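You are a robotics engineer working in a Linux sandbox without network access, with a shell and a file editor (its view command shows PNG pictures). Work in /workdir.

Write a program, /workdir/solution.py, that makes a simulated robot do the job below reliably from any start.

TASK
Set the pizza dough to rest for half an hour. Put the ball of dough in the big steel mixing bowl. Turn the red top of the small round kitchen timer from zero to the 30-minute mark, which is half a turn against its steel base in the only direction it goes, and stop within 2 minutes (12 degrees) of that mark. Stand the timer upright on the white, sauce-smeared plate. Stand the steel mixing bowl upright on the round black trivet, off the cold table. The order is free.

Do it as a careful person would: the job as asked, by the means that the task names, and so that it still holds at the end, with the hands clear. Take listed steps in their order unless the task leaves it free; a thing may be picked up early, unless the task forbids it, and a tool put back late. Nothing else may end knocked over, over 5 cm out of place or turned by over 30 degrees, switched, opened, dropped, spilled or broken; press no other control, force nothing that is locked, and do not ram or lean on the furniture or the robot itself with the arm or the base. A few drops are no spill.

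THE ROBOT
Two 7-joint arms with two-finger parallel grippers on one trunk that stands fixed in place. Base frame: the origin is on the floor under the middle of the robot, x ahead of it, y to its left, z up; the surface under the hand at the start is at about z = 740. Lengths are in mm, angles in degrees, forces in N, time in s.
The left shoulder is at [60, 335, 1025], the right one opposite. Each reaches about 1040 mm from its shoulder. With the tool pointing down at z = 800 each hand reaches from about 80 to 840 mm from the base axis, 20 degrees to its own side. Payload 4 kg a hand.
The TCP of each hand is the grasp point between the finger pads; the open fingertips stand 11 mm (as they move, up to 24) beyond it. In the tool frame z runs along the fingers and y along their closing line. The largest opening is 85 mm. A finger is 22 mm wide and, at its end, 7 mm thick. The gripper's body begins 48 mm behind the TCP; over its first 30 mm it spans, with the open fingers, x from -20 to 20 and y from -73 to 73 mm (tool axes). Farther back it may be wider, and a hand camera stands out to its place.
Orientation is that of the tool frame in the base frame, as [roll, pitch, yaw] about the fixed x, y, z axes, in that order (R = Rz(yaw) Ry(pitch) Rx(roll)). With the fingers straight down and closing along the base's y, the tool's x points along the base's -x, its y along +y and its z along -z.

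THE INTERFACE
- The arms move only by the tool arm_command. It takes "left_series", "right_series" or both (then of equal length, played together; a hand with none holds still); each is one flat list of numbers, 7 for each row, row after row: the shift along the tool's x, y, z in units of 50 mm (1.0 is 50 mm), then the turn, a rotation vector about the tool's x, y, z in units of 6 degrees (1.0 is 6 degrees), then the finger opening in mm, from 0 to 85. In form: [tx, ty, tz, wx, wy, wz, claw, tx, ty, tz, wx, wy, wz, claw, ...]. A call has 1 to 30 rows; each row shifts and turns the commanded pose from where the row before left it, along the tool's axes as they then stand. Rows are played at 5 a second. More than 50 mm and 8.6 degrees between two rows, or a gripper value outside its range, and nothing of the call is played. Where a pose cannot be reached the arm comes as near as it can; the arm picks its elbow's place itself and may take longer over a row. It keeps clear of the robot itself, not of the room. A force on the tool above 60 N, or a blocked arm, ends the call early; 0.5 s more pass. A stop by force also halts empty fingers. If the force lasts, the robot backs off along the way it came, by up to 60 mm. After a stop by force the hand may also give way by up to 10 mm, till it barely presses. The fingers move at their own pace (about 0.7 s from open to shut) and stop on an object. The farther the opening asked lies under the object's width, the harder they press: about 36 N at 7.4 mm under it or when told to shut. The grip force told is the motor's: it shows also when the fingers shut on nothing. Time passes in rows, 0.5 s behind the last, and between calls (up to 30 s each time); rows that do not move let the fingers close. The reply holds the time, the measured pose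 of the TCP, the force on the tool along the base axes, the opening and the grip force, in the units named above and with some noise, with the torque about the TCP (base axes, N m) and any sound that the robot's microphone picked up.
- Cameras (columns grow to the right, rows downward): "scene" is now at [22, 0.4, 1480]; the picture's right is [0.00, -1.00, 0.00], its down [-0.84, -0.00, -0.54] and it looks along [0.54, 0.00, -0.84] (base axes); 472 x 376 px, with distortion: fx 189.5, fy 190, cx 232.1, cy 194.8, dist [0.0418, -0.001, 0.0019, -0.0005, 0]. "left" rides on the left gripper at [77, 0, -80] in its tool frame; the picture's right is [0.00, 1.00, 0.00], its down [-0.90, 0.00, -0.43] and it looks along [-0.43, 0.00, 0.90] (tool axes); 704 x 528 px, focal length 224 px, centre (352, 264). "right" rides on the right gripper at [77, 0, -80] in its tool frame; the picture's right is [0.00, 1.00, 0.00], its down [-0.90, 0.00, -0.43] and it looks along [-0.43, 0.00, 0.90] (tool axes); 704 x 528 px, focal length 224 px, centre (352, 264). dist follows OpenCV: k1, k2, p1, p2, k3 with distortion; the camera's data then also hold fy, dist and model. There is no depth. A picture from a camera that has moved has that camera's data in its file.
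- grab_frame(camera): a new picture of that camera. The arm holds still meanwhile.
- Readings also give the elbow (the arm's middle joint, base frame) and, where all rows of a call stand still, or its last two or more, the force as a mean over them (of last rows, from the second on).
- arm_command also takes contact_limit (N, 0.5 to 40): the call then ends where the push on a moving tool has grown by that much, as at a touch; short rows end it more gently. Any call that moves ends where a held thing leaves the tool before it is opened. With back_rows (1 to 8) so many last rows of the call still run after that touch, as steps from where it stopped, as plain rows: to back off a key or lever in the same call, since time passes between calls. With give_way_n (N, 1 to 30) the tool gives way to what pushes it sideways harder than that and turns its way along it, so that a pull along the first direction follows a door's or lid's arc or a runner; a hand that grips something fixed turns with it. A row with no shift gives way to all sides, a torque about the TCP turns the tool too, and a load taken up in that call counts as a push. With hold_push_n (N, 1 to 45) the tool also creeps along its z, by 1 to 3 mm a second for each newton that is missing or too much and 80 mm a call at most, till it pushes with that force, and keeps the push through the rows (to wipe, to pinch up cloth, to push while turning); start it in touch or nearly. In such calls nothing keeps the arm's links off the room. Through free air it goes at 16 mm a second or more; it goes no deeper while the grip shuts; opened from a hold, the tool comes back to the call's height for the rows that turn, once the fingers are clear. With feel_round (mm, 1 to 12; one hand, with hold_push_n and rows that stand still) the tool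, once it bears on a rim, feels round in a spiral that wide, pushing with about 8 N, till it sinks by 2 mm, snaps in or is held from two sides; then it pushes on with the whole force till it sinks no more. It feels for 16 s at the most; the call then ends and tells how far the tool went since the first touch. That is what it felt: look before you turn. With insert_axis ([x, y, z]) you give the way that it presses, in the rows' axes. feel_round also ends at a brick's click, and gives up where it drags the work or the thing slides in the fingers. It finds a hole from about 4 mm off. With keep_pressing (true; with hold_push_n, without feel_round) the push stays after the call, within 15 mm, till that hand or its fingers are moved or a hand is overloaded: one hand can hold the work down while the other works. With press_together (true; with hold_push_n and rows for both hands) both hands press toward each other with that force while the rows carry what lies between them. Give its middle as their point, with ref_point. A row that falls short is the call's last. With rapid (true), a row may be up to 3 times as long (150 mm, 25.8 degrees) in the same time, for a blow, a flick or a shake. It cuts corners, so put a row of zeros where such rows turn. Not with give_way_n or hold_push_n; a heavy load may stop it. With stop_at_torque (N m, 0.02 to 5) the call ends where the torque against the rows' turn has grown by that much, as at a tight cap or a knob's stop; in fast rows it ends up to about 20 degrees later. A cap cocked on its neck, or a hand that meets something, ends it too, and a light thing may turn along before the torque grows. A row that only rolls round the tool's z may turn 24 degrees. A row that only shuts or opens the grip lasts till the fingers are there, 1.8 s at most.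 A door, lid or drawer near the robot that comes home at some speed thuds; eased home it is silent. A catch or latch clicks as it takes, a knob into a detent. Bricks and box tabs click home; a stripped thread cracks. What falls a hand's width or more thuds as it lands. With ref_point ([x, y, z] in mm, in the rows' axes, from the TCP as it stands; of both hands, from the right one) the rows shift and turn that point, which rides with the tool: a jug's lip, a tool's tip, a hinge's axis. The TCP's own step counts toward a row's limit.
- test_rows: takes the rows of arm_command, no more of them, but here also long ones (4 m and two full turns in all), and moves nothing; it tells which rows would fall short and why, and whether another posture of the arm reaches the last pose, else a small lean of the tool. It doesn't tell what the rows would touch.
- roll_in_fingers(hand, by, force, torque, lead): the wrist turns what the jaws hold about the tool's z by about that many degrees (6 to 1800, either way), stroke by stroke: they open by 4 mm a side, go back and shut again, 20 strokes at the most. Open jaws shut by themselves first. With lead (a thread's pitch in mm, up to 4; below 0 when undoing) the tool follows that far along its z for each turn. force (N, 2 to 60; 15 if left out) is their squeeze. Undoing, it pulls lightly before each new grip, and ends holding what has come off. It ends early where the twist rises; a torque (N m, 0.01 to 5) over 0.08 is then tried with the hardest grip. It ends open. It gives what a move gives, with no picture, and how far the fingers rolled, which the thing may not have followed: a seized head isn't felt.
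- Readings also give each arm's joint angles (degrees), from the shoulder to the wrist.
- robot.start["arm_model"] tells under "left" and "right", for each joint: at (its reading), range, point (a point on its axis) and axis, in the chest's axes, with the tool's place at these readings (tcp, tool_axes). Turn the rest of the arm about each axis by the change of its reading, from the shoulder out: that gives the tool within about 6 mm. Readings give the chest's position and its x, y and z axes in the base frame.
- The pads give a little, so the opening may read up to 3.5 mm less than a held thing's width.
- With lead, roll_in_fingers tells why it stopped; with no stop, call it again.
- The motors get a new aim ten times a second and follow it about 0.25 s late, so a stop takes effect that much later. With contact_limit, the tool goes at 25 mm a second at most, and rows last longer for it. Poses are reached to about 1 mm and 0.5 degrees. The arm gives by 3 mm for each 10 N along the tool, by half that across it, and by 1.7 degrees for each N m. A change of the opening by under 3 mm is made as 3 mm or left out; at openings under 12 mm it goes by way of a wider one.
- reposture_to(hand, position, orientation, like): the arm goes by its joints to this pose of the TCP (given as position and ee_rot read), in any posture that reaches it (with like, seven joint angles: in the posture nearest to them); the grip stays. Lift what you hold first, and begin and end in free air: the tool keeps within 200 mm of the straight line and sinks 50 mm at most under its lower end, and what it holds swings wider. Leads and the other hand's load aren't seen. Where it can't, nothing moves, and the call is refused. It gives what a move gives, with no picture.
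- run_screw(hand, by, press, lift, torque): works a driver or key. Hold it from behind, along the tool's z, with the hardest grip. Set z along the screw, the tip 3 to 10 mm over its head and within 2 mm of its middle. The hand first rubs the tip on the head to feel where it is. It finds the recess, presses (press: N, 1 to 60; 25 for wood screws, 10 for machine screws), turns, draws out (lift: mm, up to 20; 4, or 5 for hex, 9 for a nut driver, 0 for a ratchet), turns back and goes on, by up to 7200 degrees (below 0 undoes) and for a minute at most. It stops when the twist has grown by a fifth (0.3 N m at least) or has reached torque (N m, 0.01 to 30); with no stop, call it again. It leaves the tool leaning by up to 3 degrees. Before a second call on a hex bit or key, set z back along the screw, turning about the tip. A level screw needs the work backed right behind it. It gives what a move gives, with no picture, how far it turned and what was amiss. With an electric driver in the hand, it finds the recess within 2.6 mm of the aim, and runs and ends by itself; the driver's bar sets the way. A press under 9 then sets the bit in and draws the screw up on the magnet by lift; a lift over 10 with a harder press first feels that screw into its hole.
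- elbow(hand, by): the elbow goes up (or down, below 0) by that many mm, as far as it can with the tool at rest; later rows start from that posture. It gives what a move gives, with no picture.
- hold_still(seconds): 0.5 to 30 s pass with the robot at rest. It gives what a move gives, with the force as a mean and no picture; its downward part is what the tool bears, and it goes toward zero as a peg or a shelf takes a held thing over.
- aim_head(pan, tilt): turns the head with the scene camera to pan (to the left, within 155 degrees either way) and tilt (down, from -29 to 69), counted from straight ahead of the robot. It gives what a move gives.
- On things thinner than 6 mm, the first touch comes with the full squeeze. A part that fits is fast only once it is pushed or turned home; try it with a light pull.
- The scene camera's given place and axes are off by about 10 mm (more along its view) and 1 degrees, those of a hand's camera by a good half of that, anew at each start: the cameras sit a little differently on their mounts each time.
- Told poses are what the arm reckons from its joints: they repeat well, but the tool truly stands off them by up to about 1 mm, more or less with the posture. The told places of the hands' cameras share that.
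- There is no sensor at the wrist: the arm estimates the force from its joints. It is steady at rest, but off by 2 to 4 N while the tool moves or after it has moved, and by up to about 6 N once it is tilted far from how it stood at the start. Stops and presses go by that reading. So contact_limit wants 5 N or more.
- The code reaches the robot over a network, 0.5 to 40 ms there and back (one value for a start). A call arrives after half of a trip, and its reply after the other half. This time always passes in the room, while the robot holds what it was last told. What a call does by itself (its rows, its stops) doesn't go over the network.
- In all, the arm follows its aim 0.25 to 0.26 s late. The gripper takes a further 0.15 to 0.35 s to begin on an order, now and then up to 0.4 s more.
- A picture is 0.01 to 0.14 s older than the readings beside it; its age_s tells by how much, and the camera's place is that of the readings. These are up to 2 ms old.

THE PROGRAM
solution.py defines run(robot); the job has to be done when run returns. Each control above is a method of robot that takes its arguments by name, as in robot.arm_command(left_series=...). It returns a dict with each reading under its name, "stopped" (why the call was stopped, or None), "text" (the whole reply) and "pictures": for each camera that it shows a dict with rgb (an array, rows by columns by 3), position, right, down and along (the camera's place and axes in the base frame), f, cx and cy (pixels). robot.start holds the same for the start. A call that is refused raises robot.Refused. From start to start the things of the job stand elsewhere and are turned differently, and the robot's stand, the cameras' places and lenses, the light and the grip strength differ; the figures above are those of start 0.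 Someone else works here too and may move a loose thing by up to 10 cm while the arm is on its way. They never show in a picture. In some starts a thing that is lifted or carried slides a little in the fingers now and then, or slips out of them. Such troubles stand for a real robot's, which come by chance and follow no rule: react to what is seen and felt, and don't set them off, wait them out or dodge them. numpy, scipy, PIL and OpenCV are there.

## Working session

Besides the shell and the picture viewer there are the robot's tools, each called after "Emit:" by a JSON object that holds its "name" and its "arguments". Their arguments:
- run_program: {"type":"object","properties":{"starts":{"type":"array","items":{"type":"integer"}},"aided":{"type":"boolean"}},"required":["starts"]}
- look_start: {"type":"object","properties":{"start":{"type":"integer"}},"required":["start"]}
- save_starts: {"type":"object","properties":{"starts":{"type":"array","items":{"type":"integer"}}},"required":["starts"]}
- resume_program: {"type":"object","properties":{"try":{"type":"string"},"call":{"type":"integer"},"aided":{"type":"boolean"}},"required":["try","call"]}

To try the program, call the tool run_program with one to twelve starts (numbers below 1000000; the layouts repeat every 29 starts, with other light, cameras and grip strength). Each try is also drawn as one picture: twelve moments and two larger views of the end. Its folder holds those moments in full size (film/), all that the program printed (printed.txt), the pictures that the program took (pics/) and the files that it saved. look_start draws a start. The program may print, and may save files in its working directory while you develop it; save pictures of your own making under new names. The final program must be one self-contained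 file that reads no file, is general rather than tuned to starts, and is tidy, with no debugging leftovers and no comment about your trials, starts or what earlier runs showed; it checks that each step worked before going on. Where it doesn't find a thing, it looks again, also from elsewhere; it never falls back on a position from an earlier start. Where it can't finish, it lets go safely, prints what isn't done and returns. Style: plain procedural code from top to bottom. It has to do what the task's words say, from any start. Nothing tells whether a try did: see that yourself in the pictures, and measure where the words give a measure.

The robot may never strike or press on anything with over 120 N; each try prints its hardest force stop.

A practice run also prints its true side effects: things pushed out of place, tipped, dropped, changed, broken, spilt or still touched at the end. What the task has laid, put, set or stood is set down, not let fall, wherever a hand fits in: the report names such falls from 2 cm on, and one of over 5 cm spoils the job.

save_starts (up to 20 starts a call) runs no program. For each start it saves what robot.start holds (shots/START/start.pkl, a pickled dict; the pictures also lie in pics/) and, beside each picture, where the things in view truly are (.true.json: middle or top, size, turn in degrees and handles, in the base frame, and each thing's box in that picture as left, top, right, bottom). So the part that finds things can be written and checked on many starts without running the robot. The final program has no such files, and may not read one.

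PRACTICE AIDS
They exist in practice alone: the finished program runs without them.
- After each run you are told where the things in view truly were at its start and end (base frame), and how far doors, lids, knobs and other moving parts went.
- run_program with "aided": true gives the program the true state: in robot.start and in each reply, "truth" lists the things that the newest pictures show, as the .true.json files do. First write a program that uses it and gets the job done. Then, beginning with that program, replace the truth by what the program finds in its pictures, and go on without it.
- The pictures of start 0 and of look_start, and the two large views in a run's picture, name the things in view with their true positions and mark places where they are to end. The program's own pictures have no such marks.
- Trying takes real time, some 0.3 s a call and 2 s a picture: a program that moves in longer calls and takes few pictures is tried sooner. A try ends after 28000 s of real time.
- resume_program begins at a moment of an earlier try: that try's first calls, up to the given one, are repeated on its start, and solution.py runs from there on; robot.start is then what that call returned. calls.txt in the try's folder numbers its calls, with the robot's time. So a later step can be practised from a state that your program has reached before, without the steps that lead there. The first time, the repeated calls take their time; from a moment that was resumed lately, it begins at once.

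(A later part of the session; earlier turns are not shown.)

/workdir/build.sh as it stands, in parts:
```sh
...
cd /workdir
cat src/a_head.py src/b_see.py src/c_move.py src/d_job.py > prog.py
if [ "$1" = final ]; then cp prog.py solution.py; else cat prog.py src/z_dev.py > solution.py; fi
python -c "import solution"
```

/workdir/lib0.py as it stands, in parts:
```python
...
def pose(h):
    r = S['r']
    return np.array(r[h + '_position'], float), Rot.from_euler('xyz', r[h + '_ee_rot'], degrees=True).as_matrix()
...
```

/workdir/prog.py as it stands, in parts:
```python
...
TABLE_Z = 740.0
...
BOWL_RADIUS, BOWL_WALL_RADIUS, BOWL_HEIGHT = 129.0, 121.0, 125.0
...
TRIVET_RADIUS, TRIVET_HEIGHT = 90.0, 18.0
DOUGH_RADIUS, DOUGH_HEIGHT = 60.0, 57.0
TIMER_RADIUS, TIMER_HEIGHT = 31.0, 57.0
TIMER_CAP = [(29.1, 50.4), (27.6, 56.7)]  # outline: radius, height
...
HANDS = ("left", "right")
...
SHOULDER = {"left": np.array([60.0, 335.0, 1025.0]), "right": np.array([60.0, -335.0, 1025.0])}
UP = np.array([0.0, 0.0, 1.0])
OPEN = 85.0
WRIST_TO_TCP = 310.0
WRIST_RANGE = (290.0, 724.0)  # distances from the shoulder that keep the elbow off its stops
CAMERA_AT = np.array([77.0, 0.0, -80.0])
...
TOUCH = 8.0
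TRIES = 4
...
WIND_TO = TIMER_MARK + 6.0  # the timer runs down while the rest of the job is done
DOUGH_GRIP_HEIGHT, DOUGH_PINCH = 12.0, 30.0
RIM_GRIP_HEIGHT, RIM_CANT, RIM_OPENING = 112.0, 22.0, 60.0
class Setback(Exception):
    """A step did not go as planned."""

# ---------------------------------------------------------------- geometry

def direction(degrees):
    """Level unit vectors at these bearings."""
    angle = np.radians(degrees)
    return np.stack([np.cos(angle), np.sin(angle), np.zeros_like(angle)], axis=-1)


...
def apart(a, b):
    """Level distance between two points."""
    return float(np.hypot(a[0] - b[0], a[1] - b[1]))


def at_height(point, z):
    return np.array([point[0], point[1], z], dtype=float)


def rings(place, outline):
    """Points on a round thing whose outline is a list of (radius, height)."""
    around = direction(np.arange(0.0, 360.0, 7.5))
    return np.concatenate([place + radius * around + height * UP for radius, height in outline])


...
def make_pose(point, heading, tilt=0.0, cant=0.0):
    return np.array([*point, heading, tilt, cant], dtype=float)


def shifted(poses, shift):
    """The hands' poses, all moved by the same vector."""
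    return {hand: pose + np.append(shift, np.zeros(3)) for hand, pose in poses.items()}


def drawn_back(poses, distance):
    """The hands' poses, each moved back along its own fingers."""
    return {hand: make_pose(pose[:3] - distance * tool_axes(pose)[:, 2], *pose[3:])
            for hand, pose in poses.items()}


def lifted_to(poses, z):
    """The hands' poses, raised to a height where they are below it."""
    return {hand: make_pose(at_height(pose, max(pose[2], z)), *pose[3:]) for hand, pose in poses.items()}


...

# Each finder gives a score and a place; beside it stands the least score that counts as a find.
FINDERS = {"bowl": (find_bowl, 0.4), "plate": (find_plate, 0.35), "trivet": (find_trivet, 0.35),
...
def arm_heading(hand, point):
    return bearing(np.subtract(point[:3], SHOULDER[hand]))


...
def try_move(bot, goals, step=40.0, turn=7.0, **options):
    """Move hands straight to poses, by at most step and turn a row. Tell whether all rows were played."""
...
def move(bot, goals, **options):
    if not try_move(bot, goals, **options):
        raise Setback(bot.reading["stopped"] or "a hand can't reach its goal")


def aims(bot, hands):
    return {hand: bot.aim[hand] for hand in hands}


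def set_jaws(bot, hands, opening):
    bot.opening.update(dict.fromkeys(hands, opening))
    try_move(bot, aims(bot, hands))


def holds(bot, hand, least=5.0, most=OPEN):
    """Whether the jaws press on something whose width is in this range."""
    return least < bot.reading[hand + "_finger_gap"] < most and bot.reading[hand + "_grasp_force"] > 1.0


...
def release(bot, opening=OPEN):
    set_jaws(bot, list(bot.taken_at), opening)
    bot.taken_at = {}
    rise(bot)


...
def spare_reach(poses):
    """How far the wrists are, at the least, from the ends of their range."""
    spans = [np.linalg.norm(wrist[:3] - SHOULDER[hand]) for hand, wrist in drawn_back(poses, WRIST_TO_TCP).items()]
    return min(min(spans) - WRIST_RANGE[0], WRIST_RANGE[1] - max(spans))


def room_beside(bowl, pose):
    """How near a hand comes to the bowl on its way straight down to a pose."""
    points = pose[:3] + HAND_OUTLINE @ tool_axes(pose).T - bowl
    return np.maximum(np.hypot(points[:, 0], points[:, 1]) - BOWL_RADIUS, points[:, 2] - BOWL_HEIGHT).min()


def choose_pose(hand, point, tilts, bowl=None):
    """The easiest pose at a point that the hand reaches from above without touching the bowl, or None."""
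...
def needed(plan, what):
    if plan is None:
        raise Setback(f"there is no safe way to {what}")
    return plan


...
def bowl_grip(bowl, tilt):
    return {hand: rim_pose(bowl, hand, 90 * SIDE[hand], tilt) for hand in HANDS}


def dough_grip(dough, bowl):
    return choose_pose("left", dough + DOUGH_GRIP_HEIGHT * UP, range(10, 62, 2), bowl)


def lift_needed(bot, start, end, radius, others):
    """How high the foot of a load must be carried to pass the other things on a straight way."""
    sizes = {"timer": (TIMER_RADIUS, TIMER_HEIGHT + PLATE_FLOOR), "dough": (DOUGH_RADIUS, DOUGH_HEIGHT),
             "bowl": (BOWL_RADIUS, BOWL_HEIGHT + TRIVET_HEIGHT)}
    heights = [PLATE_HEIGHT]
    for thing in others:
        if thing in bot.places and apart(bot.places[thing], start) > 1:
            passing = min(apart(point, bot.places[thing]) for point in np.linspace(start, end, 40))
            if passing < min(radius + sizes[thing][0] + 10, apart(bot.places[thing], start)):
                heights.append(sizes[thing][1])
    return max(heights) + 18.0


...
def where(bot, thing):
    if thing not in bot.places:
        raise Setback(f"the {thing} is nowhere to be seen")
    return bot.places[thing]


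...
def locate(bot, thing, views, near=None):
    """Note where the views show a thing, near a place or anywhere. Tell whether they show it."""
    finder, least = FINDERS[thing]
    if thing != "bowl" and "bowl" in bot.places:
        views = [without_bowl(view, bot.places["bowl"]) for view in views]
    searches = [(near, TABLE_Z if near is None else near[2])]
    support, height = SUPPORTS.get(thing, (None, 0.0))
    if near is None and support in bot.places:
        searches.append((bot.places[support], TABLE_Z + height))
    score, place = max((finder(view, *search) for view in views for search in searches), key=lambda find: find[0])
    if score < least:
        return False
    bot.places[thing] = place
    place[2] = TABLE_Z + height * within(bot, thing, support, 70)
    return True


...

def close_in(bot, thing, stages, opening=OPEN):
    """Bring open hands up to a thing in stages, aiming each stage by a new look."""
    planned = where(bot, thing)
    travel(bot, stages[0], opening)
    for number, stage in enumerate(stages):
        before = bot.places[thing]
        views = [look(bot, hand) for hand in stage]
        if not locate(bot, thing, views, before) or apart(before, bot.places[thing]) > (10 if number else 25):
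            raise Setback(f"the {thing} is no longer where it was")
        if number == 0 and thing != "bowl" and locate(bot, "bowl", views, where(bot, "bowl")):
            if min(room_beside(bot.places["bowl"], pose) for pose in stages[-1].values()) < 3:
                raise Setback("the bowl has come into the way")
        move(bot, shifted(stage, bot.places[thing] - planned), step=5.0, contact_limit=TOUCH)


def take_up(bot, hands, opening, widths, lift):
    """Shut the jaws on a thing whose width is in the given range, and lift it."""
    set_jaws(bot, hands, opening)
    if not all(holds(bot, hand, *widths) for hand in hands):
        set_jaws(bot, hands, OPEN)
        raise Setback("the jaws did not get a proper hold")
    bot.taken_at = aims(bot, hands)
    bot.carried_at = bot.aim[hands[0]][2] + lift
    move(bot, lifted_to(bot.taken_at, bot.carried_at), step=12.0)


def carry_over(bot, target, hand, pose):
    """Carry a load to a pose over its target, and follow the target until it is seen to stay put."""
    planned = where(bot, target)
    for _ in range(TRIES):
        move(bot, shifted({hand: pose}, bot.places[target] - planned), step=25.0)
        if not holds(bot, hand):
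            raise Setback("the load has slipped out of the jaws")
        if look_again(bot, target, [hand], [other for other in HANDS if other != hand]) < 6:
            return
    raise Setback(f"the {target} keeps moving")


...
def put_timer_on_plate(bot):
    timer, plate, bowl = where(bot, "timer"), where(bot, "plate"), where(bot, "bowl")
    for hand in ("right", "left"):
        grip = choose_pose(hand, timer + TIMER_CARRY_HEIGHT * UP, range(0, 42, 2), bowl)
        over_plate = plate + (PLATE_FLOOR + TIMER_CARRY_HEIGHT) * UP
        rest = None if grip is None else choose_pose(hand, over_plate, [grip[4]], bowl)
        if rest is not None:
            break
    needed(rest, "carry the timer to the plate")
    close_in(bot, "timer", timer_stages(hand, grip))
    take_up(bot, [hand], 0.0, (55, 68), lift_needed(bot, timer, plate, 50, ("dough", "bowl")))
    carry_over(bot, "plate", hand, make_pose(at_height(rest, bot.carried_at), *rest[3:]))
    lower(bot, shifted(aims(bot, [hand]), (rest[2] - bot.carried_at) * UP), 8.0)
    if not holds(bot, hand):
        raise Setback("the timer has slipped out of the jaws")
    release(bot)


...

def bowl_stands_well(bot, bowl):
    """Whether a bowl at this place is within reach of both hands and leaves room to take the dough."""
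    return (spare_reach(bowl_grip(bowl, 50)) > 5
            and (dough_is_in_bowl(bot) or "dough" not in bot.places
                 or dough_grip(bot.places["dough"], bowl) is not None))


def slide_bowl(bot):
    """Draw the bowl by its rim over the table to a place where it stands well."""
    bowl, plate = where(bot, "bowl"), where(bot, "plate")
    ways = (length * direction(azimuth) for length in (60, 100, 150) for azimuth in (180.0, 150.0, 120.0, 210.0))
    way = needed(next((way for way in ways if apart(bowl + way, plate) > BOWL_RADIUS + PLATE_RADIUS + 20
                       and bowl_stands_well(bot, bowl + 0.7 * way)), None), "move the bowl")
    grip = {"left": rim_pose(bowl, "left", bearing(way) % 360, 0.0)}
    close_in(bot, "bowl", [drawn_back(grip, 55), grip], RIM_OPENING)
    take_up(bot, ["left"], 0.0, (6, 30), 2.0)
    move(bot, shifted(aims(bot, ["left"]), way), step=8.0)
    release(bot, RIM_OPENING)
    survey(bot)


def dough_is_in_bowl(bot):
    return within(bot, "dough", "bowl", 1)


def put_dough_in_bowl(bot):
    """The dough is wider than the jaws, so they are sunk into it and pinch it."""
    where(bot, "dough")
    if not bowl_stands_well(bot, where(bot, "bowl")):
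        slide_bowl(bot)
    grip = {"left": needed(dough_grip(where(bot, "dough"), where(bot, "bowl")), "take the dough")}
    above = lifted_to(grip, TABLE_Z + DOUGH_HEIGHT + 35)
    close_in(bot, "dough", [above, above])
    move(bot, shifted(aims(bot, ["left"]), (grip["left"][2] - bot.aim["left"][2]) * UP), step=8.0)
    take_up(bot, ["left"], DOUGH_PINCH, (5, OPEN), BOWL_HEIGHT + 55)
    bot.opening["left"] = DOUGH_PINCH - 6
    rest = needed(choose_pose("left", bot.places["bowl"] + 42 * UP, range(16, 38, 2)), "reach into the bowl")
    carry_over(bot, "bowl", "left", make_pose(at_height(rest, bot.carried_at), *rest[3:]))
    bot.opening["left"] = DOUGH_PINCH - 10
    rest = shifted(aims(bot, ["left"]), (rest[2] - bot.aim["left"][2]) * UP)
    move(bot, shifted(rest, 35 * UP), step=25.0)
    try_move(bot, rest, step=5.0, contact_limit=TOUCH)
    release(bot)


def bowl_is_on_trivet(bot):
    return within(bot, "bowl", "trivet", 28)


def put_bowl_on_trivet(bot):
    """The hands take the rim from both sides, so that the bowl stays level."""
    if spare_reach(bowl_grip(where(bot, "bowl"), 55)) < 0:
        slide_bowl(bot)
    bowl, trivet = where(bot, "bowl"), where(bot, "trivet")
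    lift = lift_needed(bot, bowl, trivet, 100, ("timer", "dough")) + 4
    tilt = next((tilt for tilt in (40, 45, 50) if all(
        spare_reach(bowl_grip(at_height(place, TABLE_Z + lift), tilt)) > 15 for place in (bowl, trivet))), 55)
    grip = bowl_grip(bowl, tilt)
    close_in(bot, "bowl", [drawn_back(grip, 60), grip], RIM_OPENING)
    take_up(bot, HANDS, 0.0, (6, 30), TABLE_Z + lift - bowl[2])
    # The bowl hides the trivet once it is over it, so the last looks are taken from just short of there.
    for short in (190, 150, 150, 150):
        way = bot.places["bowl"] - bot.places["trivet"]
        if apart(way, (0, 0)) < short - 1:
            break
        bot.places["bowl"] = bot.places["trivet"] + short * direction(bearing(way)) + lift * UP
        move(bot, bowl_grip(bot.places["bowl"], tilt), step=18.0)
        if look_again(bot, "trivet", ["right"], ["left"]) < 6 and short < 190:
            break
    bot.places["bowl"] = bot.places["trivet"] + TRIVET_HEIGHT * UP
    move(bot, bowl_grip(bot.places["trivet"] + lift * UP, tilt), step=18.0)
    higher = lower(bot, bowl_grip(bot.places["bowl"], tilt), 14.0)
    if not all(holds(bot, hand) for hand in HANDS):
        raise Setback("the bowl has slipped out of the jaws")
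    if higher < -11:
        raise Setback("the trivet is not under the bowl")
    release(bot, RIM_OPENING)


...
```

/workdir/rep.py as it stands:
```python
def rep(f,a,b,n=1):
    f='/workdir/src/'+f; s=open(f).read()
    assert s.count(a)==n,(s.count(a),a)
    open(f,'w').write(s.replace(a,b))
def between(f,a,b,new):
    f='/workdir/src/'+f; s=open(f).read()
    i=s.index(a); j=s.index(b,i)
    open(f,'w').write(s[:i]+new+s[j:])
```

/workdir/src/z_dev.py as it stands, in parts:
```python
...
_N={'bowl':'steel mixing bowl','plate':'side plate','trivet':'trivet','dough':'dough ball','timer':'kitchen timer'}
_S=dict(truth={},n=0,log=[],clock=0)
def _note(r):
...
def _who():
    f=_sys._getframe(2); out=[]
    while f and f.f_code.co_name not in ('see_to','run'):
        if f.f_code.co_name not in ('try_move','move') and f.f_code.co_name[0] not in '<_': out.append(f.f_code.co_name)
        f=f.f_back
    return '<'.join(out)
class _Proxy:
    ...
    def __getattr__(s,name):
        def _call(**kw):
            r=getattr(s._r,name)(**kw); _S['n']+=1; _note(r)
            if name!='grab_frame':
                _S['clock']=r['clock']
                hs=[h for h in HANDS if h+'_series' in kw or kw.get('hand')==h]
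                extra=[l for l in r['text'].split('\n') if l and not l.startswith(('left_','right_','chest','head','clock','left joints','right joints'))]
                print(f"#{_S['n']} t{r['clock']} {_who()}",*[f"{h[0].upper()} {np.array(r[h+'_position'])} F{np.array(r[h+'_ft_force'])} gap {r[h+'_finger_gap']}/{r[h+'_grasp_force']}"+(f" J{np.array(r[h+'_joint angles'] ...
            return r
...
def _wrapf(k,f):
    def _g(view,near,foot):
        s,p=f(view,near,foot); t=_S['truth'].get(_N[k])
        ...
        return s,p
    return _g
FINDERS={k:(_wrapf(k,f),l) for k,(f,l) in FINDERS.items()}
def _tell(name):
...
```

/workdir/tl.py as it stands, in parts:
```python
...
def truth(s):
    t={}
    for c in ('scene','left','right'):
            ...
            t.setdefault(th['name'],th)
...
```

View /workdir/pics/a.png

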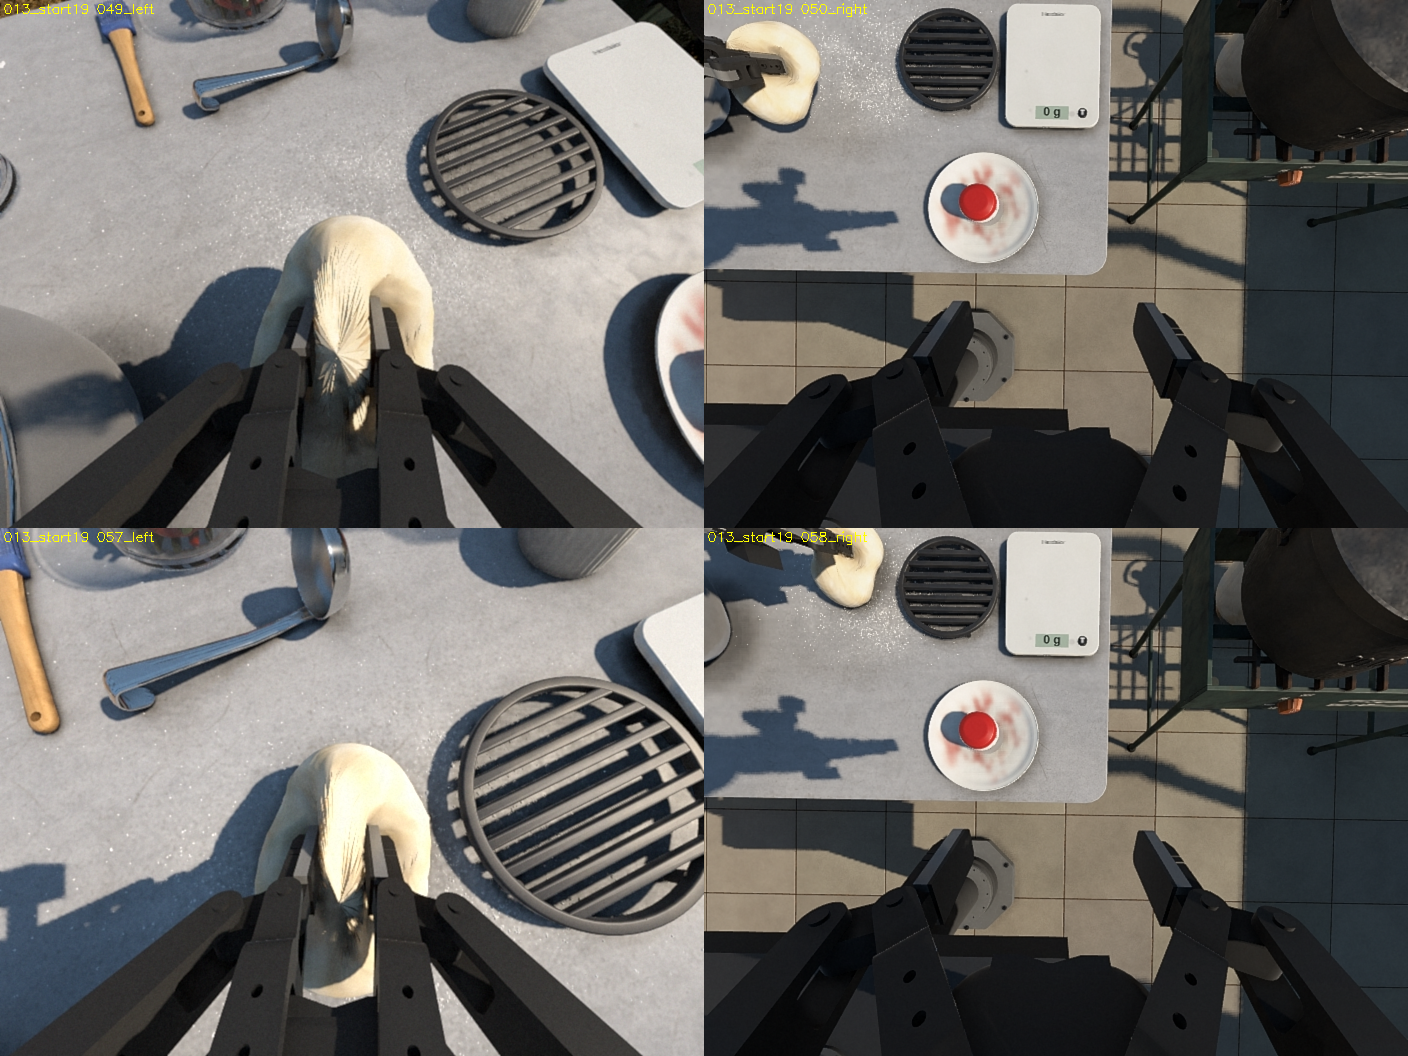

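```bash
cd /workdir && python - <<'E'
from rep import *
rep('a_head.py','WRIST_TO_TCP = 310.0\n','''UPPER_ARM, FOREARM, WRIST_TO_TCP = 421.0, 314.0, 310.0
LINK_LOADS = (48.7, 29.3, 10.3)  # the arm's own weight, as it acts at the ends of those three links
SHOULDER_TORQUE = 33.2  # N m that a shoulder lifts with ease
''')
rep('a_head.py','TIMER_RADIUS, TIMER_HEIGHT =','DOUGH_WEIGHT, BOWL_WEIGHT = 5.5, 4.0\nTIMER_RADIUS, TIMER_HEIGHT =')
rep('a_head.py','DOUGH_GRIP_HEIGHT, DOUGH_PINCH = 12.0, 30.0','''DOUGH_GRIP_HEIGHT, DOUGH_HANG = 25.0, 50.0  # of the TCP over the dough's foot: sunk in, and bearing it
DOUGH_PRESS = 20.0  # the hand is sent this much deeper, since the arm gives
DOUGH_PINCH = (18.0, 13.0)  # openings for lifting and for carrying; dough flows out of a steady grip''')
between('b_see.py','# Each finder gives','# ------','''# Each finder gives a score and a place. Beside it stand the least scores that count as a find,
# near the thing's last place and anywhere on the table.
FINDERS = {"bowl": (find_bowl, 0.36, 0.42), "plate": (find_plate, 0.3, 0.35), "trivet": (find_trivet, 0.3, 0.35),
           "dough": (find_dough, 0.45, 0.62), "timer": (find_timer, 0.35, 0.35)}


''')
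rep('z_dev.py','FINDERS={k:(_wrapf(k,f),l) for k,(f,l) in FINDERS.items()}','FINDERS={k:(_wrapf(k,f),*l) for k,(f,*l) in FINDERS.items()}')
rep('d_job.py','finder, least = FINDERS[thing]','finder, least_near, least_anywhere = FINDERS[thing]')
rep('d_job.py','if score < least:','if score < (least_anywhere if near is None else least_near):')
rep('c_move.py','def room_beside','''def spare_torque(poses, weight):
    """What the most burdened shoulder has left, in N m, while the hands share a weight."""
    torques = []
    for hand, wrist in drawn_back(poses, WRIST_TO_TCP).items():
        out, up = apart(wrist, SHOULDER[hand]), wrist[2] - SHOULDER[hand][2]
        span = np.hypot(out, up)
        bend = np.arccos(min(1.0, (span ** 2 + UPPER_ARM ** 2 - FOREARM ** 2) / (2 * span * UPPER_ARM)))
        elbow_out = UPPER_ARM * np.cos(np.arctan2(up, out) + bend)
        tcp_out = (poses[hand][:3] - SHOULDER[hand]) @ direction(arm_heading(hand, wrist))
        torques.append(np.diff([0, elbow_out, out, tcp_out]) @ LINK_LOADS + tcp_out * weight / len(poses))
    return SHOULDER_TORQUE - max(torques) / 1000


def room_beside''')
between('c_move.py','def dough_grip','def lift_needed','''def way_in(poses, weight, bowl=None):
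    """The shortest way over the table toward the robot after which a weight can be lifted, or None."""
    for length in range(0, 201, 15):
        for azimuth in (160.0, 180.0):
            nearer = shifted(poses, length * direction(azimuth))
            if spare_torque(nearer, weight) > 0 and (bowl is None or room_beside(bowl, nearer["left"]) > 18):
                return length * direction(azimuth)
    return None


def plan_dough(dough, bowl):
    """The left hand's grip on the dough, its way in and its pose in the bowl; or None."""
    grip = choose_pose("left", dough + DOUGH_GRIP_HEIGHT * UP, range(24, 62, 2), bowl)
    rest = choose_pose("left", bowl + DOUGH_HANG * UP, range(20, 38, 2))
    if grip is None or rest is None or room_beside(bowl, grip) < 24 or spare_torque({"left": rest}, DOUGH_WEIGHT) < 0:
        return None
    way = way_in(lifted_to({"left": grip}, dough[2] + DOUGH_HANG), DOUGH_WEIGHT, bowl)
    return None if way is None else (grip, way, rest)


def plan_bowl(bowl, trivet):
    """The hands' tilt on the rim that serves best at both ends of the bowl's way."""
    def ease(tilt):
        grips = [bowl_grip(place, tilt) for place in (bowl, trivet + 2 * TRIVET_HEIGHT * UP)]
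        return min(20.0, *map(spare_reach, grips), 40 * spare_torque(grips[1], BOWL_WEIGHT + DOUGH_WEIGHT))

    return max((40.0, 45.0, 50.0, 55.0), key=ease)


''')
between('d_job.py','def take_up','def carry_over','''def take_hold(bot, hands, opening, widths):
    """Shut the jaws on a thing whose width is in the given range."""
    set_jaws(bot, hands, opening)
    if not all(holds(bot, hand, *widths) for hand in hands):
        set_jaws(bot, hands, OPEN)
        raise Setback("the jaws did not get a proper hold")
    bot.taken_at = aims(bot, hands)
    bot.carried_at = bot.aim[hands[0]][2]


def draw(bot, way):
    """Draw what is held over the table."""
    if way.any():
        move(bot, shifted(bot.taken_at, way), step=12.0)
        bot.taken_at = aims(bot, bot.taken_at)


def lift(bot, height):
    bot.carried_at = max(pose[2] for pose in bot.taken_at.values()) + height
    move(bot, lifted_to(bot.taken_at, bot.carried_at), step=max(10.0, height / 8))


''')
rep('d_job.py','''    take_up(bot, [hand], 0.0, (55, 68), lift_needed(bot, timer, plate, 50, ("dough", "bowl")))
''','''    take_hold(bot, [hand], 0.0, (55, 68))
    lift(bot, lift_needed(bot, timer, plate, 50, ("dough", "bowl")))
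''')
rep('d_job.py','def close_in(bot, thing, stages, opening=OPEN):','def close_in(bot, thing, stages, opening=OPEN, slack=10.0):')
rep('d_job.py','(10 if number else 25)','(slack if number else 25)')
between('d_job.py','def bowl_stands_well','def slide_bowl','''def bowl_stands_well(bot, bowl):
    """Whether a bowl at this place is within reach of both hands and lets the dough be put in."""
    return (spare_reach(bowl_grip(bowl, 50)) > 5
            and (dough_is_in_bowl(bot) or "dough" not in bot.places
                 or plan_dough(bot.places["dough"], bowl) is not None))


''')
rep('d_job.py','''    take_up(bot, ["left"], 0.0, (6, 30), 2.0)
    move(bot, shifted(aims(bot, ["left"]), way), step=8.0)
''','''    take_hold(bot, ["left"], 0.0, (6, 34))
    draw(bot, way)
''')
between('d_job.py','''    grip = {"left": needed(dough_grip''','def bowl_is_on_trivet','''    bowl = where(bot, "bowl")
    grip, way, rest = needed(plan_dough(where(bot, "dough"), bowl), "take the dough")
    stages = [lifted_to({"left": grip}, TABLE_Z + DOUGH_HEIGHT + over) for over in (80, 35)]
    close_in(bot, "dough", stages, slack=20.0)
    move(bot, shifted(aims(bot, ["left"]), (grip[2] - DOUGH_PRESS - bot.aim["left"][2]) * UP), step=8.0)
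    take_hold(bot, ["left"], DOUGH_PINCH[0], (5, OPEN))
    for _ in range(TRIES):
        if bot.reading["left_finger_gap"] > DOUGH_PINCH[0] + 12:
            set_jaws(bot, ["left"], DOUGH_PINCH[0])
    draw(bot, (TABLE_Z + DOUGH_HANG - bot.aim["left"][2]) * UP)
    draw(bot, way)
    lift(bot, BOWL_HEIGHT + 28)
    bot.opening["left"] = DOUGH_PINCH[1]
    carry_over(bot, "bowl", "left", make_pose(at_height(bot.places["bowl"], bot.carried_at), *rest[3:]))
    rest = shifted(aims(bot, ["left"]), (rest[2] - bot.aim["left"][2]) * UP)
    move(bot, shifted(rest, 35 * UP), step=25.0)
    try_move(bot, rest, step=5.0, contact_limit=TOUCH)
    release(bot)


''')
between('d_job.py','''    lift = lift_needed(bot, bowl, trivet''','''    # The bowl hides''','''    height = lift_needed(bot, bowl, trivet, 100, ("timer", "dough")) + 4
    tilt = plan_bowl(bowl, trivet)
    grip = bowl_grip(bowl, tilt)
    way = needed(way_in(grip, BOWL_WEIGHT + DOUGH_WEIGHT), "lift the bowl")
    close_in(bot, "bowl", [drawn_back(grip, 60), grip], RIM_OPENING)
    take_hold(bot, HANDS, 0.0, (6, 34))
    if apart(bowl, trivet) > BOWL_RADIUS + TRIVET_RADIUS:
        draw(bot, way)
    lift(bot, TABLE_Z + height - bowl[2])
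''')
rep('d_job.py','+ lift * UP','+ height * UP',2)
rep('z_dev.py',"_S=dict(truth={},n=0,log=[],clock=0)","_S=dict(truth={},n=0,log=[],clock=0,J=True)")
rep('z_dev.py',"""                print(f"#{_S['n']}""","""                w=_who(); k='dough' if 'put_dough' in w and 'slide' not in w else 'bowl' if 'bowl' in w else 'timer' if 'timer' in w else None
                t=_S['truth'].get(_N.get(k))
                if t: extra.insert(0,f"T{t['centre']}/{t.get('tilt','')}")
                print(f"#{_S['n']}""")
E
./build.sh; cat > v5.py <<'E'
from prog import *
import tl,time
np.set_printoptions(precision=0, suppress=True, linewidth=220)
N={'bowl':'steel mixing bowl','plate':'side plate','trivet':'trivet','dough':'dough ball','timer':'kitchen timer'}
for p in ([845.5,-39.5,871,-25,40,0],[872.7,-52.2,879,-25,40,0],[818,-48,789,-27,32,0],[822,0,790,-24,26,0]): print(round(33.2-spare_torque({'left':np.array(p,float)},5.5),2))
for s in range(29):
    T=tl.truth(s); c={k:at_height(T[n]['centre'],740) for k,n in N.items()}
    g=choose_pose('right',c['timer']+45*UP,range(0,42,2),c['bowl'])
    d=plan_dough(c['dough'],c['bowl']); t=plan_bowl(c['bowl'],c['trivet'])
    print(s,'timer',None if g is None else g[3:5],'dough',None if d is None else (d[0][3:5],round(room_beside(c['bowl'],d[0])),d[1][:2],d[2][3:5]),'bowl',t,way_in(bowl_grip(c['bowl'],t),9.5)[:2],round(spare_torque(bowl_grip(c['trivet']+42*UP,t),9.5),2))
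E
python v5.py
```

```text
33.78
35.16
34.09
34.09
0 timer [42.  0.] dough (array([-27.,  30.]), 97, array([-28.,  10.]), array([-5., 20.])) bowl 45.0 [-0.  0.] 0.61
1 timer [28.  0.] dough (array([-24.,  26.]), 76, array([-28.,  10.]), array([-5., 20.])) bowl 40.0 [-0.  0.] 0.8
2 timer [38.  0.] dough (array([-24.,  26.]), 83, array([-28.,  10.]), array([-4., 20.])) bowl 40.0 [-0.  0.] 2.09
3 timer [30.  0.] dough (array([-22.,  36.]), 55, array([-42.,  15.]), array([-5., 20.])) bowl 50.0 [-0.  0.] 0.73
4 timer [28.  0.] dough (array([-27.,  30.]), 102, array([-28.,  10.]), array([-5., 20.])) bowl 55.0 [-0.  0.] 0.35
5 timer [31.  0.] dough (array([-28.,  24.]), 78, array([-14.,   5.]), array([-8., 20.])) bowl 40.0 [-0.  0.] 2.82
6 timer [29.  0.] dough (array([-25.,  40.]), 48, array([-56.,  21.]), array([-9., 20.])) bowl 55.0 [-0.  0.] -0.18
7 timer [47.  0.] dough (array([-24.,  26.]), 55, array([-28.,  10.]), array([-5., 20.])) bowl 40.0 [-0.  0.] 2.65
8 timer [9. 0.] dough (array([-28.,  24.]), 47, array([-14.,   5.]), array([-13.,  20.])) bowl 40.0 [-0.  0.] 2.82
9 timer [38.  0.] dough (array([-27.,  30.]), 44, array([-28.,  10.]), array([-10.,  20.])) bowl 40.0 [-0.  0.] 0.94
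10 timer [33.  0.] dough (array([ 6., 32.]), 35, array([-28.,  10.]), array([-9., 20.])) bowl 40.0 [-0.  0.] 2.09
11 timer [40.  0.] dough (array([ 6., 32.]), 34, array([-28.,  10.]), array([-9., 20.])) bowl 40.0 [-0.  0.] 2.09
12 timer [30.  6.] dough (array([-19.,  32.]), 55, array([-28.,  10.]), array([-2., 20.])) bowl 40.0 [-14.   5.] 1.05
13 timer [27.  2.] dough (array([-24.,  26.]), 61, array([-28.,  10.]), array([-5., 20.])) bowl 40.0 [-0.  0.] 1.51
14 timer [11.  4.] dough (array([-21.,  24.]), 36, array([-14.,   5.]), array([-6., 20.])) bowl 40.0 [-0.  0.] 3.1
15 timer [-2.  0.] dough (array([-21.,  24.]), 58, array([-14.,   5.]), array([-3., 20.])) bowl 40.0 [-0.  0.] 1.16
16 timer [21.  0.] dough (array([-24.,  26.]), 70, array([-28.,  10.]), array([-5., 20.])) bowl 40.0 [-0.  0.] 2.09
17 timer [39.  0.] dough (array([-25.,  24.]), 69, array([-0.,  0.]), array([-6., 20.])) bowl 40.0 [-0.  0.] 3.43
18 timer [68. 36.] dough None bowl 50.0 [-0.  0.] 0.73
19 timer [27.  0.] dough (array([-25.,  40.]), 59, array([-56.,  21.]), array([-7., 20.])) bowl 55.0 [-0.  0.] -0.18
20 timer [35.  0.] dough (array([-27.,  30.]), 96, array([-28.,  10.]), array([-5., 20.])) bowl 40.0 [-0.  0.] 0.94
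21 timer [24.  0.] dough (array([-28.,  24.]), 117, array([-14.,   5.]), array([-5., 20.])) bowl 40.0 [-0.  0.] 2.82
22 timer [41.  0.] dough (array([-24.,  26.]), 51, array([-28.,  10.]), array([-7., 20.])) bowl 40.0 [-0.  0.] 2.09
23 timer [44.  0.] dough (array([15., 24.]), 43, array([-0.,  0.]), array([-9., 20.])) bowl 40.0 [-0.  0.] 4.03
24 timer [85.  0.] dough None bowl 40.0 [-0.  0.] 4.03
25 timer [33.  0.] dough (array([-24.,  26.]), 117, array([-28.,  10.]), array([-0., 20.])) bowl 40.0 [-0.  0.] 2.09
26 timer [37.  0.] dough (array([-25.,  40.]), 99, array([-56.,  21.]), array([-4., 20.])) bowl 40.0 [-15.   0.] 0.82
27 timer [47.  0.] dough (array([-25.,  24.]), 66, array([-0.,  0.]), array([-6., 20.])) bowl 40.0 [-0.  0.] 4.03
28 timer [34.  0.] dough (array([-24.,  26.]), 119, array([-28.,  10.]), array([ 0., 20.])) bowl 45.0 [-60.   0.] 2.12
```

Emit:
{"name": "run_program", "arguments": {"starts": [1,19,24,28,18,12], "aided": true}}

```text
start 1: the program ran to its end; ended at 336 s after 281 calls; force stops 0; side effects: none; picture: runs/014_start1/film.png
truly, at the start (base frame, mm): dough ball middle [820.0, 0.0, 765.0]; steel mixing bowl middle [681.0, 279.0, 802.0], turned 67.0 degrees; dial middle [607.0, -45.0, 788.0], turned to 0.0 degrees (shut 0.0, open 355.0); kitchen timer middle [607.0, -45.0, 757.0], turned 24.0 degrees; side plate middle [561.0, -339.0, 750.0], turned 90.0 degrees; trivet middle [842.0, -161.0, 749.0], turned 6.0 degrees
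truly, at the end (base frame, mm): dough ball middle [841.0, -158.0, 790.0]; steel mixing bowl middle [844.0, -156.0, 820.0], turned 67.0 degrees; dial middle [566.0, -339.0, 794.0], turned to 173.8 degrees (shut 0.0, open 355.0); kitchen timer middle [566.0, -339.0, 763.0], turned -10.0 degrees; side plate middle [561.0, -339.0, 750.0], turned 90.0 degrees; trivet middle [842.0, -161.0, 749.0], turned 6.0 degrees; kitchen scale tare button middle [704.0, -425.0, 759.0], slid to -0.0 (shut 0.0, open 2.0)
truly, parts that move: dial turns from 0 (shut) to 355 (open) degrees: 0 at the start, 0 to 185.1 on the way, 173.8 at the end; kitchen scale tare button slides from 0 (shut) to 2 (open) mm: -0 at the start, -0 to -0 on the way, -0 at the end

start 19: the program ran to its end; ended at 279 s after 216 calls; force stops 0; side effects: none; picture: runs/014_start19/film.png
truly, at the start (base frame, mm): dough ball middle [870.0, -50.0, 765.0]; steel mixing bowl middle [772.0, 242.0, 802.0], turned -4.0 degrees; dial middle [658.0, -27.0, 788.0], turned to 0.0 degrees (shut 0.0, open 355.0); kitchen timer middle [658.0, -27.0, 757.0], turned 125.0 degrees; side plate middle [580.0, -299.0, 750.0], turned -165.0 degrees; trivet middle [850.0, -230.0, 749.0], turned -90.0 degrees
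truly, at the end (base frame, mm): dough ball middle [862.0, -234.0, 791.0]; steel mixing bowl middle [871.0, -232.0, 820.0], turned -6.0 degrees; dial middle [592.0, -303.0, 794.0], turned to 175.9 degrees (shut 0.0, open 355.0); kitchen timer middle [592.0, -303.0, 763.0], turned 83.0 degrees; side plate middle [580.0, -299.0, 750.0], turned -165.0 degrees; trivet middle [850.0, -230.0, 749.0], turned -90.0 degrees
truly, parts that move: dial turns from 0 (shut) to 355 (open) degrees: 0 at the start, 0 to 183.2 on the way, 175.9 at the end; kitchen scale tare button slides from 0 (shut) to 2 (open) mm: -0 at the start, -0 to -0 on the way, -0 at the end

start 24: the program ran to its end; ended at 372 s after 301 calls; force stops 0; side effects: none; picture: runs/014_start24/film.png
truly, at the start (base frame, mm): dough ball middle [770.0, 0.0, 765.0]; steel mixing bowl middle [747.0, 199.0, 802.0], turned 0.0 degrees; dial middle [510.0, 113.0, 788.0], turned to 0.0 degrees (shut 0.0, open 355.0); kitchen timer middle [510.0, 113.0, 757.0], turned -146.0 degrees; side plate middle [470.0, -268.0, 750.0], turned -118.0 degrees; trivet middle [750.0, -180.0, 749.0], turned -90.0 degrees
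truly, at the end (base frame, mm): dough ball middle [747.0, -178.0, 790.0]; steel mixing bowl middle [749.0, -181.0, 820.0], turned 0.0 degrees; dial middle [471.0, -266.0, 794.0], turned to 172.2 degrees (shut 0.0, open 355.0); kitchen timer middle [471.0, -266.0, 763.0], turned 158.0 degrees; side plate middle [470.0, -268.0, 750.0], turned -118.0 degrees; trivet middle [750.0, -180.0, 749.0], turned -90.0 degrees; kitchen scale tare button middle [654.0, -425.0, 759.0], slid to -0.0 (shut 0.0, open 2.0); kitchen scale middle [740.0, -370.0, 749.0], turned -90.0 degrees
truly, parts that move: dial turns from 0 (shut) to 355 (open) degrees: 0 at the start, 0 to 183.5 on the way, 172.2 at the end; kitchen scale tare button slides from 0 (shut) to 2 (open) mm: -0 at the start, -0 to -0 on the way, -0 at the end

start 28: the program ran to its end; ended at 243 s after 176 calls; force stops 0; side effects: none; picture: runs/014_start28/film.png
truly, at the start (base frame, mm): dough ball middle [820.0, 0.0, 765.0]; steel mixing bowl middle [802.0, 338.0, 802.0], turned 88.0 degrees; dial middle [518.0, -24.0, 788.0], turned to 0.0 degrees (shut 0.0, open 355.0); kitchen timer middle [518.0, -24.0, 757.0], turned -160.0 degrees; side plate middle [535.0, -195.0, 750.0], turned 170.0 degrees; trivet middle [817.0, -162.0, 749.0], turned 90.0 degrees
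truly, at the end (base frame, mm): dough ball middle [829.0, -165.0, 790.0]; steel mixing bowl middle [831.0, -159.0, 820.0], turned 82.0 degrees; dial middle [540.0, -191.0, 794.0], turned to 179.1 degrees (shut 0.0, open 355.0); kitchen timer middle [540.0, -191.0, 763.0], turned 173.0 degrees; side plate middle [535.0, -195.0, 750.0], turned 170.0 degrees; trivet middle [817.0, -162.0, 749.0], turned 90.0 degrees; kitchen scale tare button middle [704.0, -425.0, 759.0], slid to -0.0 (shut 0.0, open 2.0)
truly, parts that move: dial turns from 0 (shut) to 355 (open) degrees: 0 at the start, 0 to 185.9 on the way, 179.1 at the end; kitchen scale tare button slides from 0 (shut) to 2 (open) mm: -0 at the start, -0 to -0 on the way, -0 at the end

start 18: the program ran to its end; ended at 1746 s after 1313 calls; force stops 0; side effects: plate was pushed out of place; picture: runs/014_start18/film.png
truly, at the start (base frame, mm): dough ball middle [870.0, 0.0, 765.0]; steel mixing bowl middle [754.0, 211.0, 802.0], turned 178.0 degrees; dial middle [700.0, 11.0, 788.0], turned to 0.0 degrees (shut 0.0, open 355.0); kitchen timer middle [700.0, 11.0, 757.0], turned 161.0 degrees; side plate middle [578.0, -296.0, 750.0], turned -177.0 degrees; trivet middle [850.0, -180.0, 749.0], turned -90.0 degrees
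truly, at the end (base frame, mm): dough ball middle [853.0, -175.0, 793.0]; steel mixing bowl middle [863.0, -177.0, 820.0], turned -177.0 degrees; dial middle [652.0, -291.0, 794.0], turned to 351.1 degrees (shut 0.0, open 355.0); kitchen timer middle [652.0, -291.0, 763.0], turned -103.0 degrees; side plate middle [630.0, -268.0, 750.0], turned 104.0 degrees; trivet middle [850.0, -180.0, 749.0], turned -90.0 degrees
truly, parts that move: dial turns from 0 (shut) to 355 (open) degrees: 0 at the start, 0 to 355 on the way, 351.1 at the end; kitchen scale tare button slides from 0 (shut) to 2 (open) mm: -0 at the start, -0 to -0 on the way, -0 at the end

start 12: the program ran to its end; ended at 226 s after 156 calls; force stops 0; side effects: none; picture: runs/014_start12/film.png
truly, at the start (base frame, mm): dough ball middle [870.0, 50.0, 765.0]; steel mixing bowl middle [764.0, 311.0, 802.0], turned 72.0 degrees; dial middle [513.0, 212.0, 788.0], turned to 0.0 degrees (shut 0.0, open 355.0); kitchen timer middle [513.0, 212.0, 757.0], turned -91.0 degrees; side plate middle [620.0, 25.0, 750.0], turned 174.0 degrees; trivet middle [850.0, -130.0, 749.0], turned -90.0 degrees
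truly, at the end (base frame, mm): dough ball middle [845.0, -135.0, 790.0]; steel mixing bowl middle [851.0, -132.0, 820.0], turned 77.0 degrees; dial middle [628.0, 22.0, 794.0], turned to 176.8 degrees (shut 0.0, open 355.0); kitchen timer middle [628.0, 22.0, 763.0], turned -93.0 degrees; side plate middle [620.0, 25.0, 750.0], turned 174.0 degrees; trivet middle [850.0, -130.0, 749.0], turned -90.0 degrees; kitchen scale tare button middle [754.0, -375.0, 759.0], slid to -0.0 (shut 0.0, open 2.0)
truly, parts that move: dial turns from 0 (shut) to 355 (open) degrees: 0 at the start, 0 to 183.9 on the way, 176.8 at the end; kitchen scale tare button slides from 0 (shut) to 2 (open) mm: -0 at the start, -0 to -0 on the way, -0 at the end
```

```bash
cd /workdir; grep "Setback\|NOT\|END\|Error" runs/014_*/printed.txt | cut -c1-200
```

```text
runs/014_start1/printed.txt:Setback in put_dough_in_bowl: the dough is nowhere to be seen
runs/014_start1/printed.txt:Setback in put_dough_in_bowl: the dough is nowhere to be seen
runs/014_start1/printed.txt:Setback in put_dough_in_bowl: the dough is nowhere to be seen
runs/014_start1/printed.txt:Setback in put_dough_in_bowl: the dough is nowhere to be seen
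runs/014_start1/printed.txt:Setback in put_dough_in_bowl: the dough is nowhere to be seen
runs/014_start1/printed.txt:Setback in put_dough_in_bowl: the dough is nowhere to be seen
runs/014_start1/printed.txt:Setback in put_dough_in_bowl: the dough is nowhere to be seen
runs/014_start1/printed.txt:END clock 336.1 calls 281 cpu 20.9
runs/014_start12/printed.txt:Setback in set_timer: the timer can't be read
runs/014_start12/printed.txt:END clock 226.1 calls 156 cpu 7.0
runs/014_start18/printed.txt:Setback in set_timer: the timer can't be read
runs/014_start18/printed.txt:Setback in set_timer: the timer can't be read
runs/014_start18/printed.txt:Setback in set_timer: the cap does not follow the hand
runs/014_start18/printed.txt:Setback in set_timer: the cap does not follow the hand
runs/014_start18/printed.txt:Setback in set_timer: the cap does not follow the hand
runs/014_start18/printed.txt:Setback in set_timer: the cap does not follow the hand
runs/014_start18/printed.txt:Setback in set_timer: the cap does not follow the hand
runs/014_start18/printed.txt:Setback in set_timer: the cap does not follow the hand
runs/014_start18/printed.txt:NOT done: the timer at 30 minutes
runs/014_start18/printed.txt:NOT done: the timer on the plate
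runs/014_start18/printed.txt:END clock 1746.1 calls 1313 cpu 27.5
runs/014_start19/printed.txt:Setback in put_dough_in_bowl: the dough is nowhere to be seen
runs/014_start19/printed.txt:END clock 279.3 calls 216 cpu 9.2
runs/014_start24/printed.txt:Setback in put_timer_on_plate: the timer is no longer where it was
runs/014_start24/printed.txt:Setback in put_timer_on_plate: stopped in row 4 (right hand): the held thing left the tool; the commanded pose is now the measured one
runs/014_start24/printed.txt:Setback in put_dough_in_bowl: the dough is nowhere to be seen
runs/014_start24/printed.txt:Setback in put_dough_in_bowl: the dough is nowhere to be seen
runs/014_start24/printed.txt:Setback in put_dough_in_bowl: the dough is nowhere to be seen
runs/014_start24/printed.txt:Setback in put_dough_in_bowl: the dough is nowhere to be seen
runs/014_start24/printed.txt:Setback in put_dough_in_bowl: the dough is nowhere to be seen
runs/014_start24/printed.txt:Setback in put_dough_in_bowl: the dough is nowhere to be seen
runs/014_start24/printed.txt:Setback in put_dough_in_bowl: the dough is nowhere to be seen
runs/014_start24/printed.txt:END clock 372.3 calls 301 cpu 23.8
runs/014_start28/printed.txt:END clock 243.0 calls 176 cpu 7.2
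```

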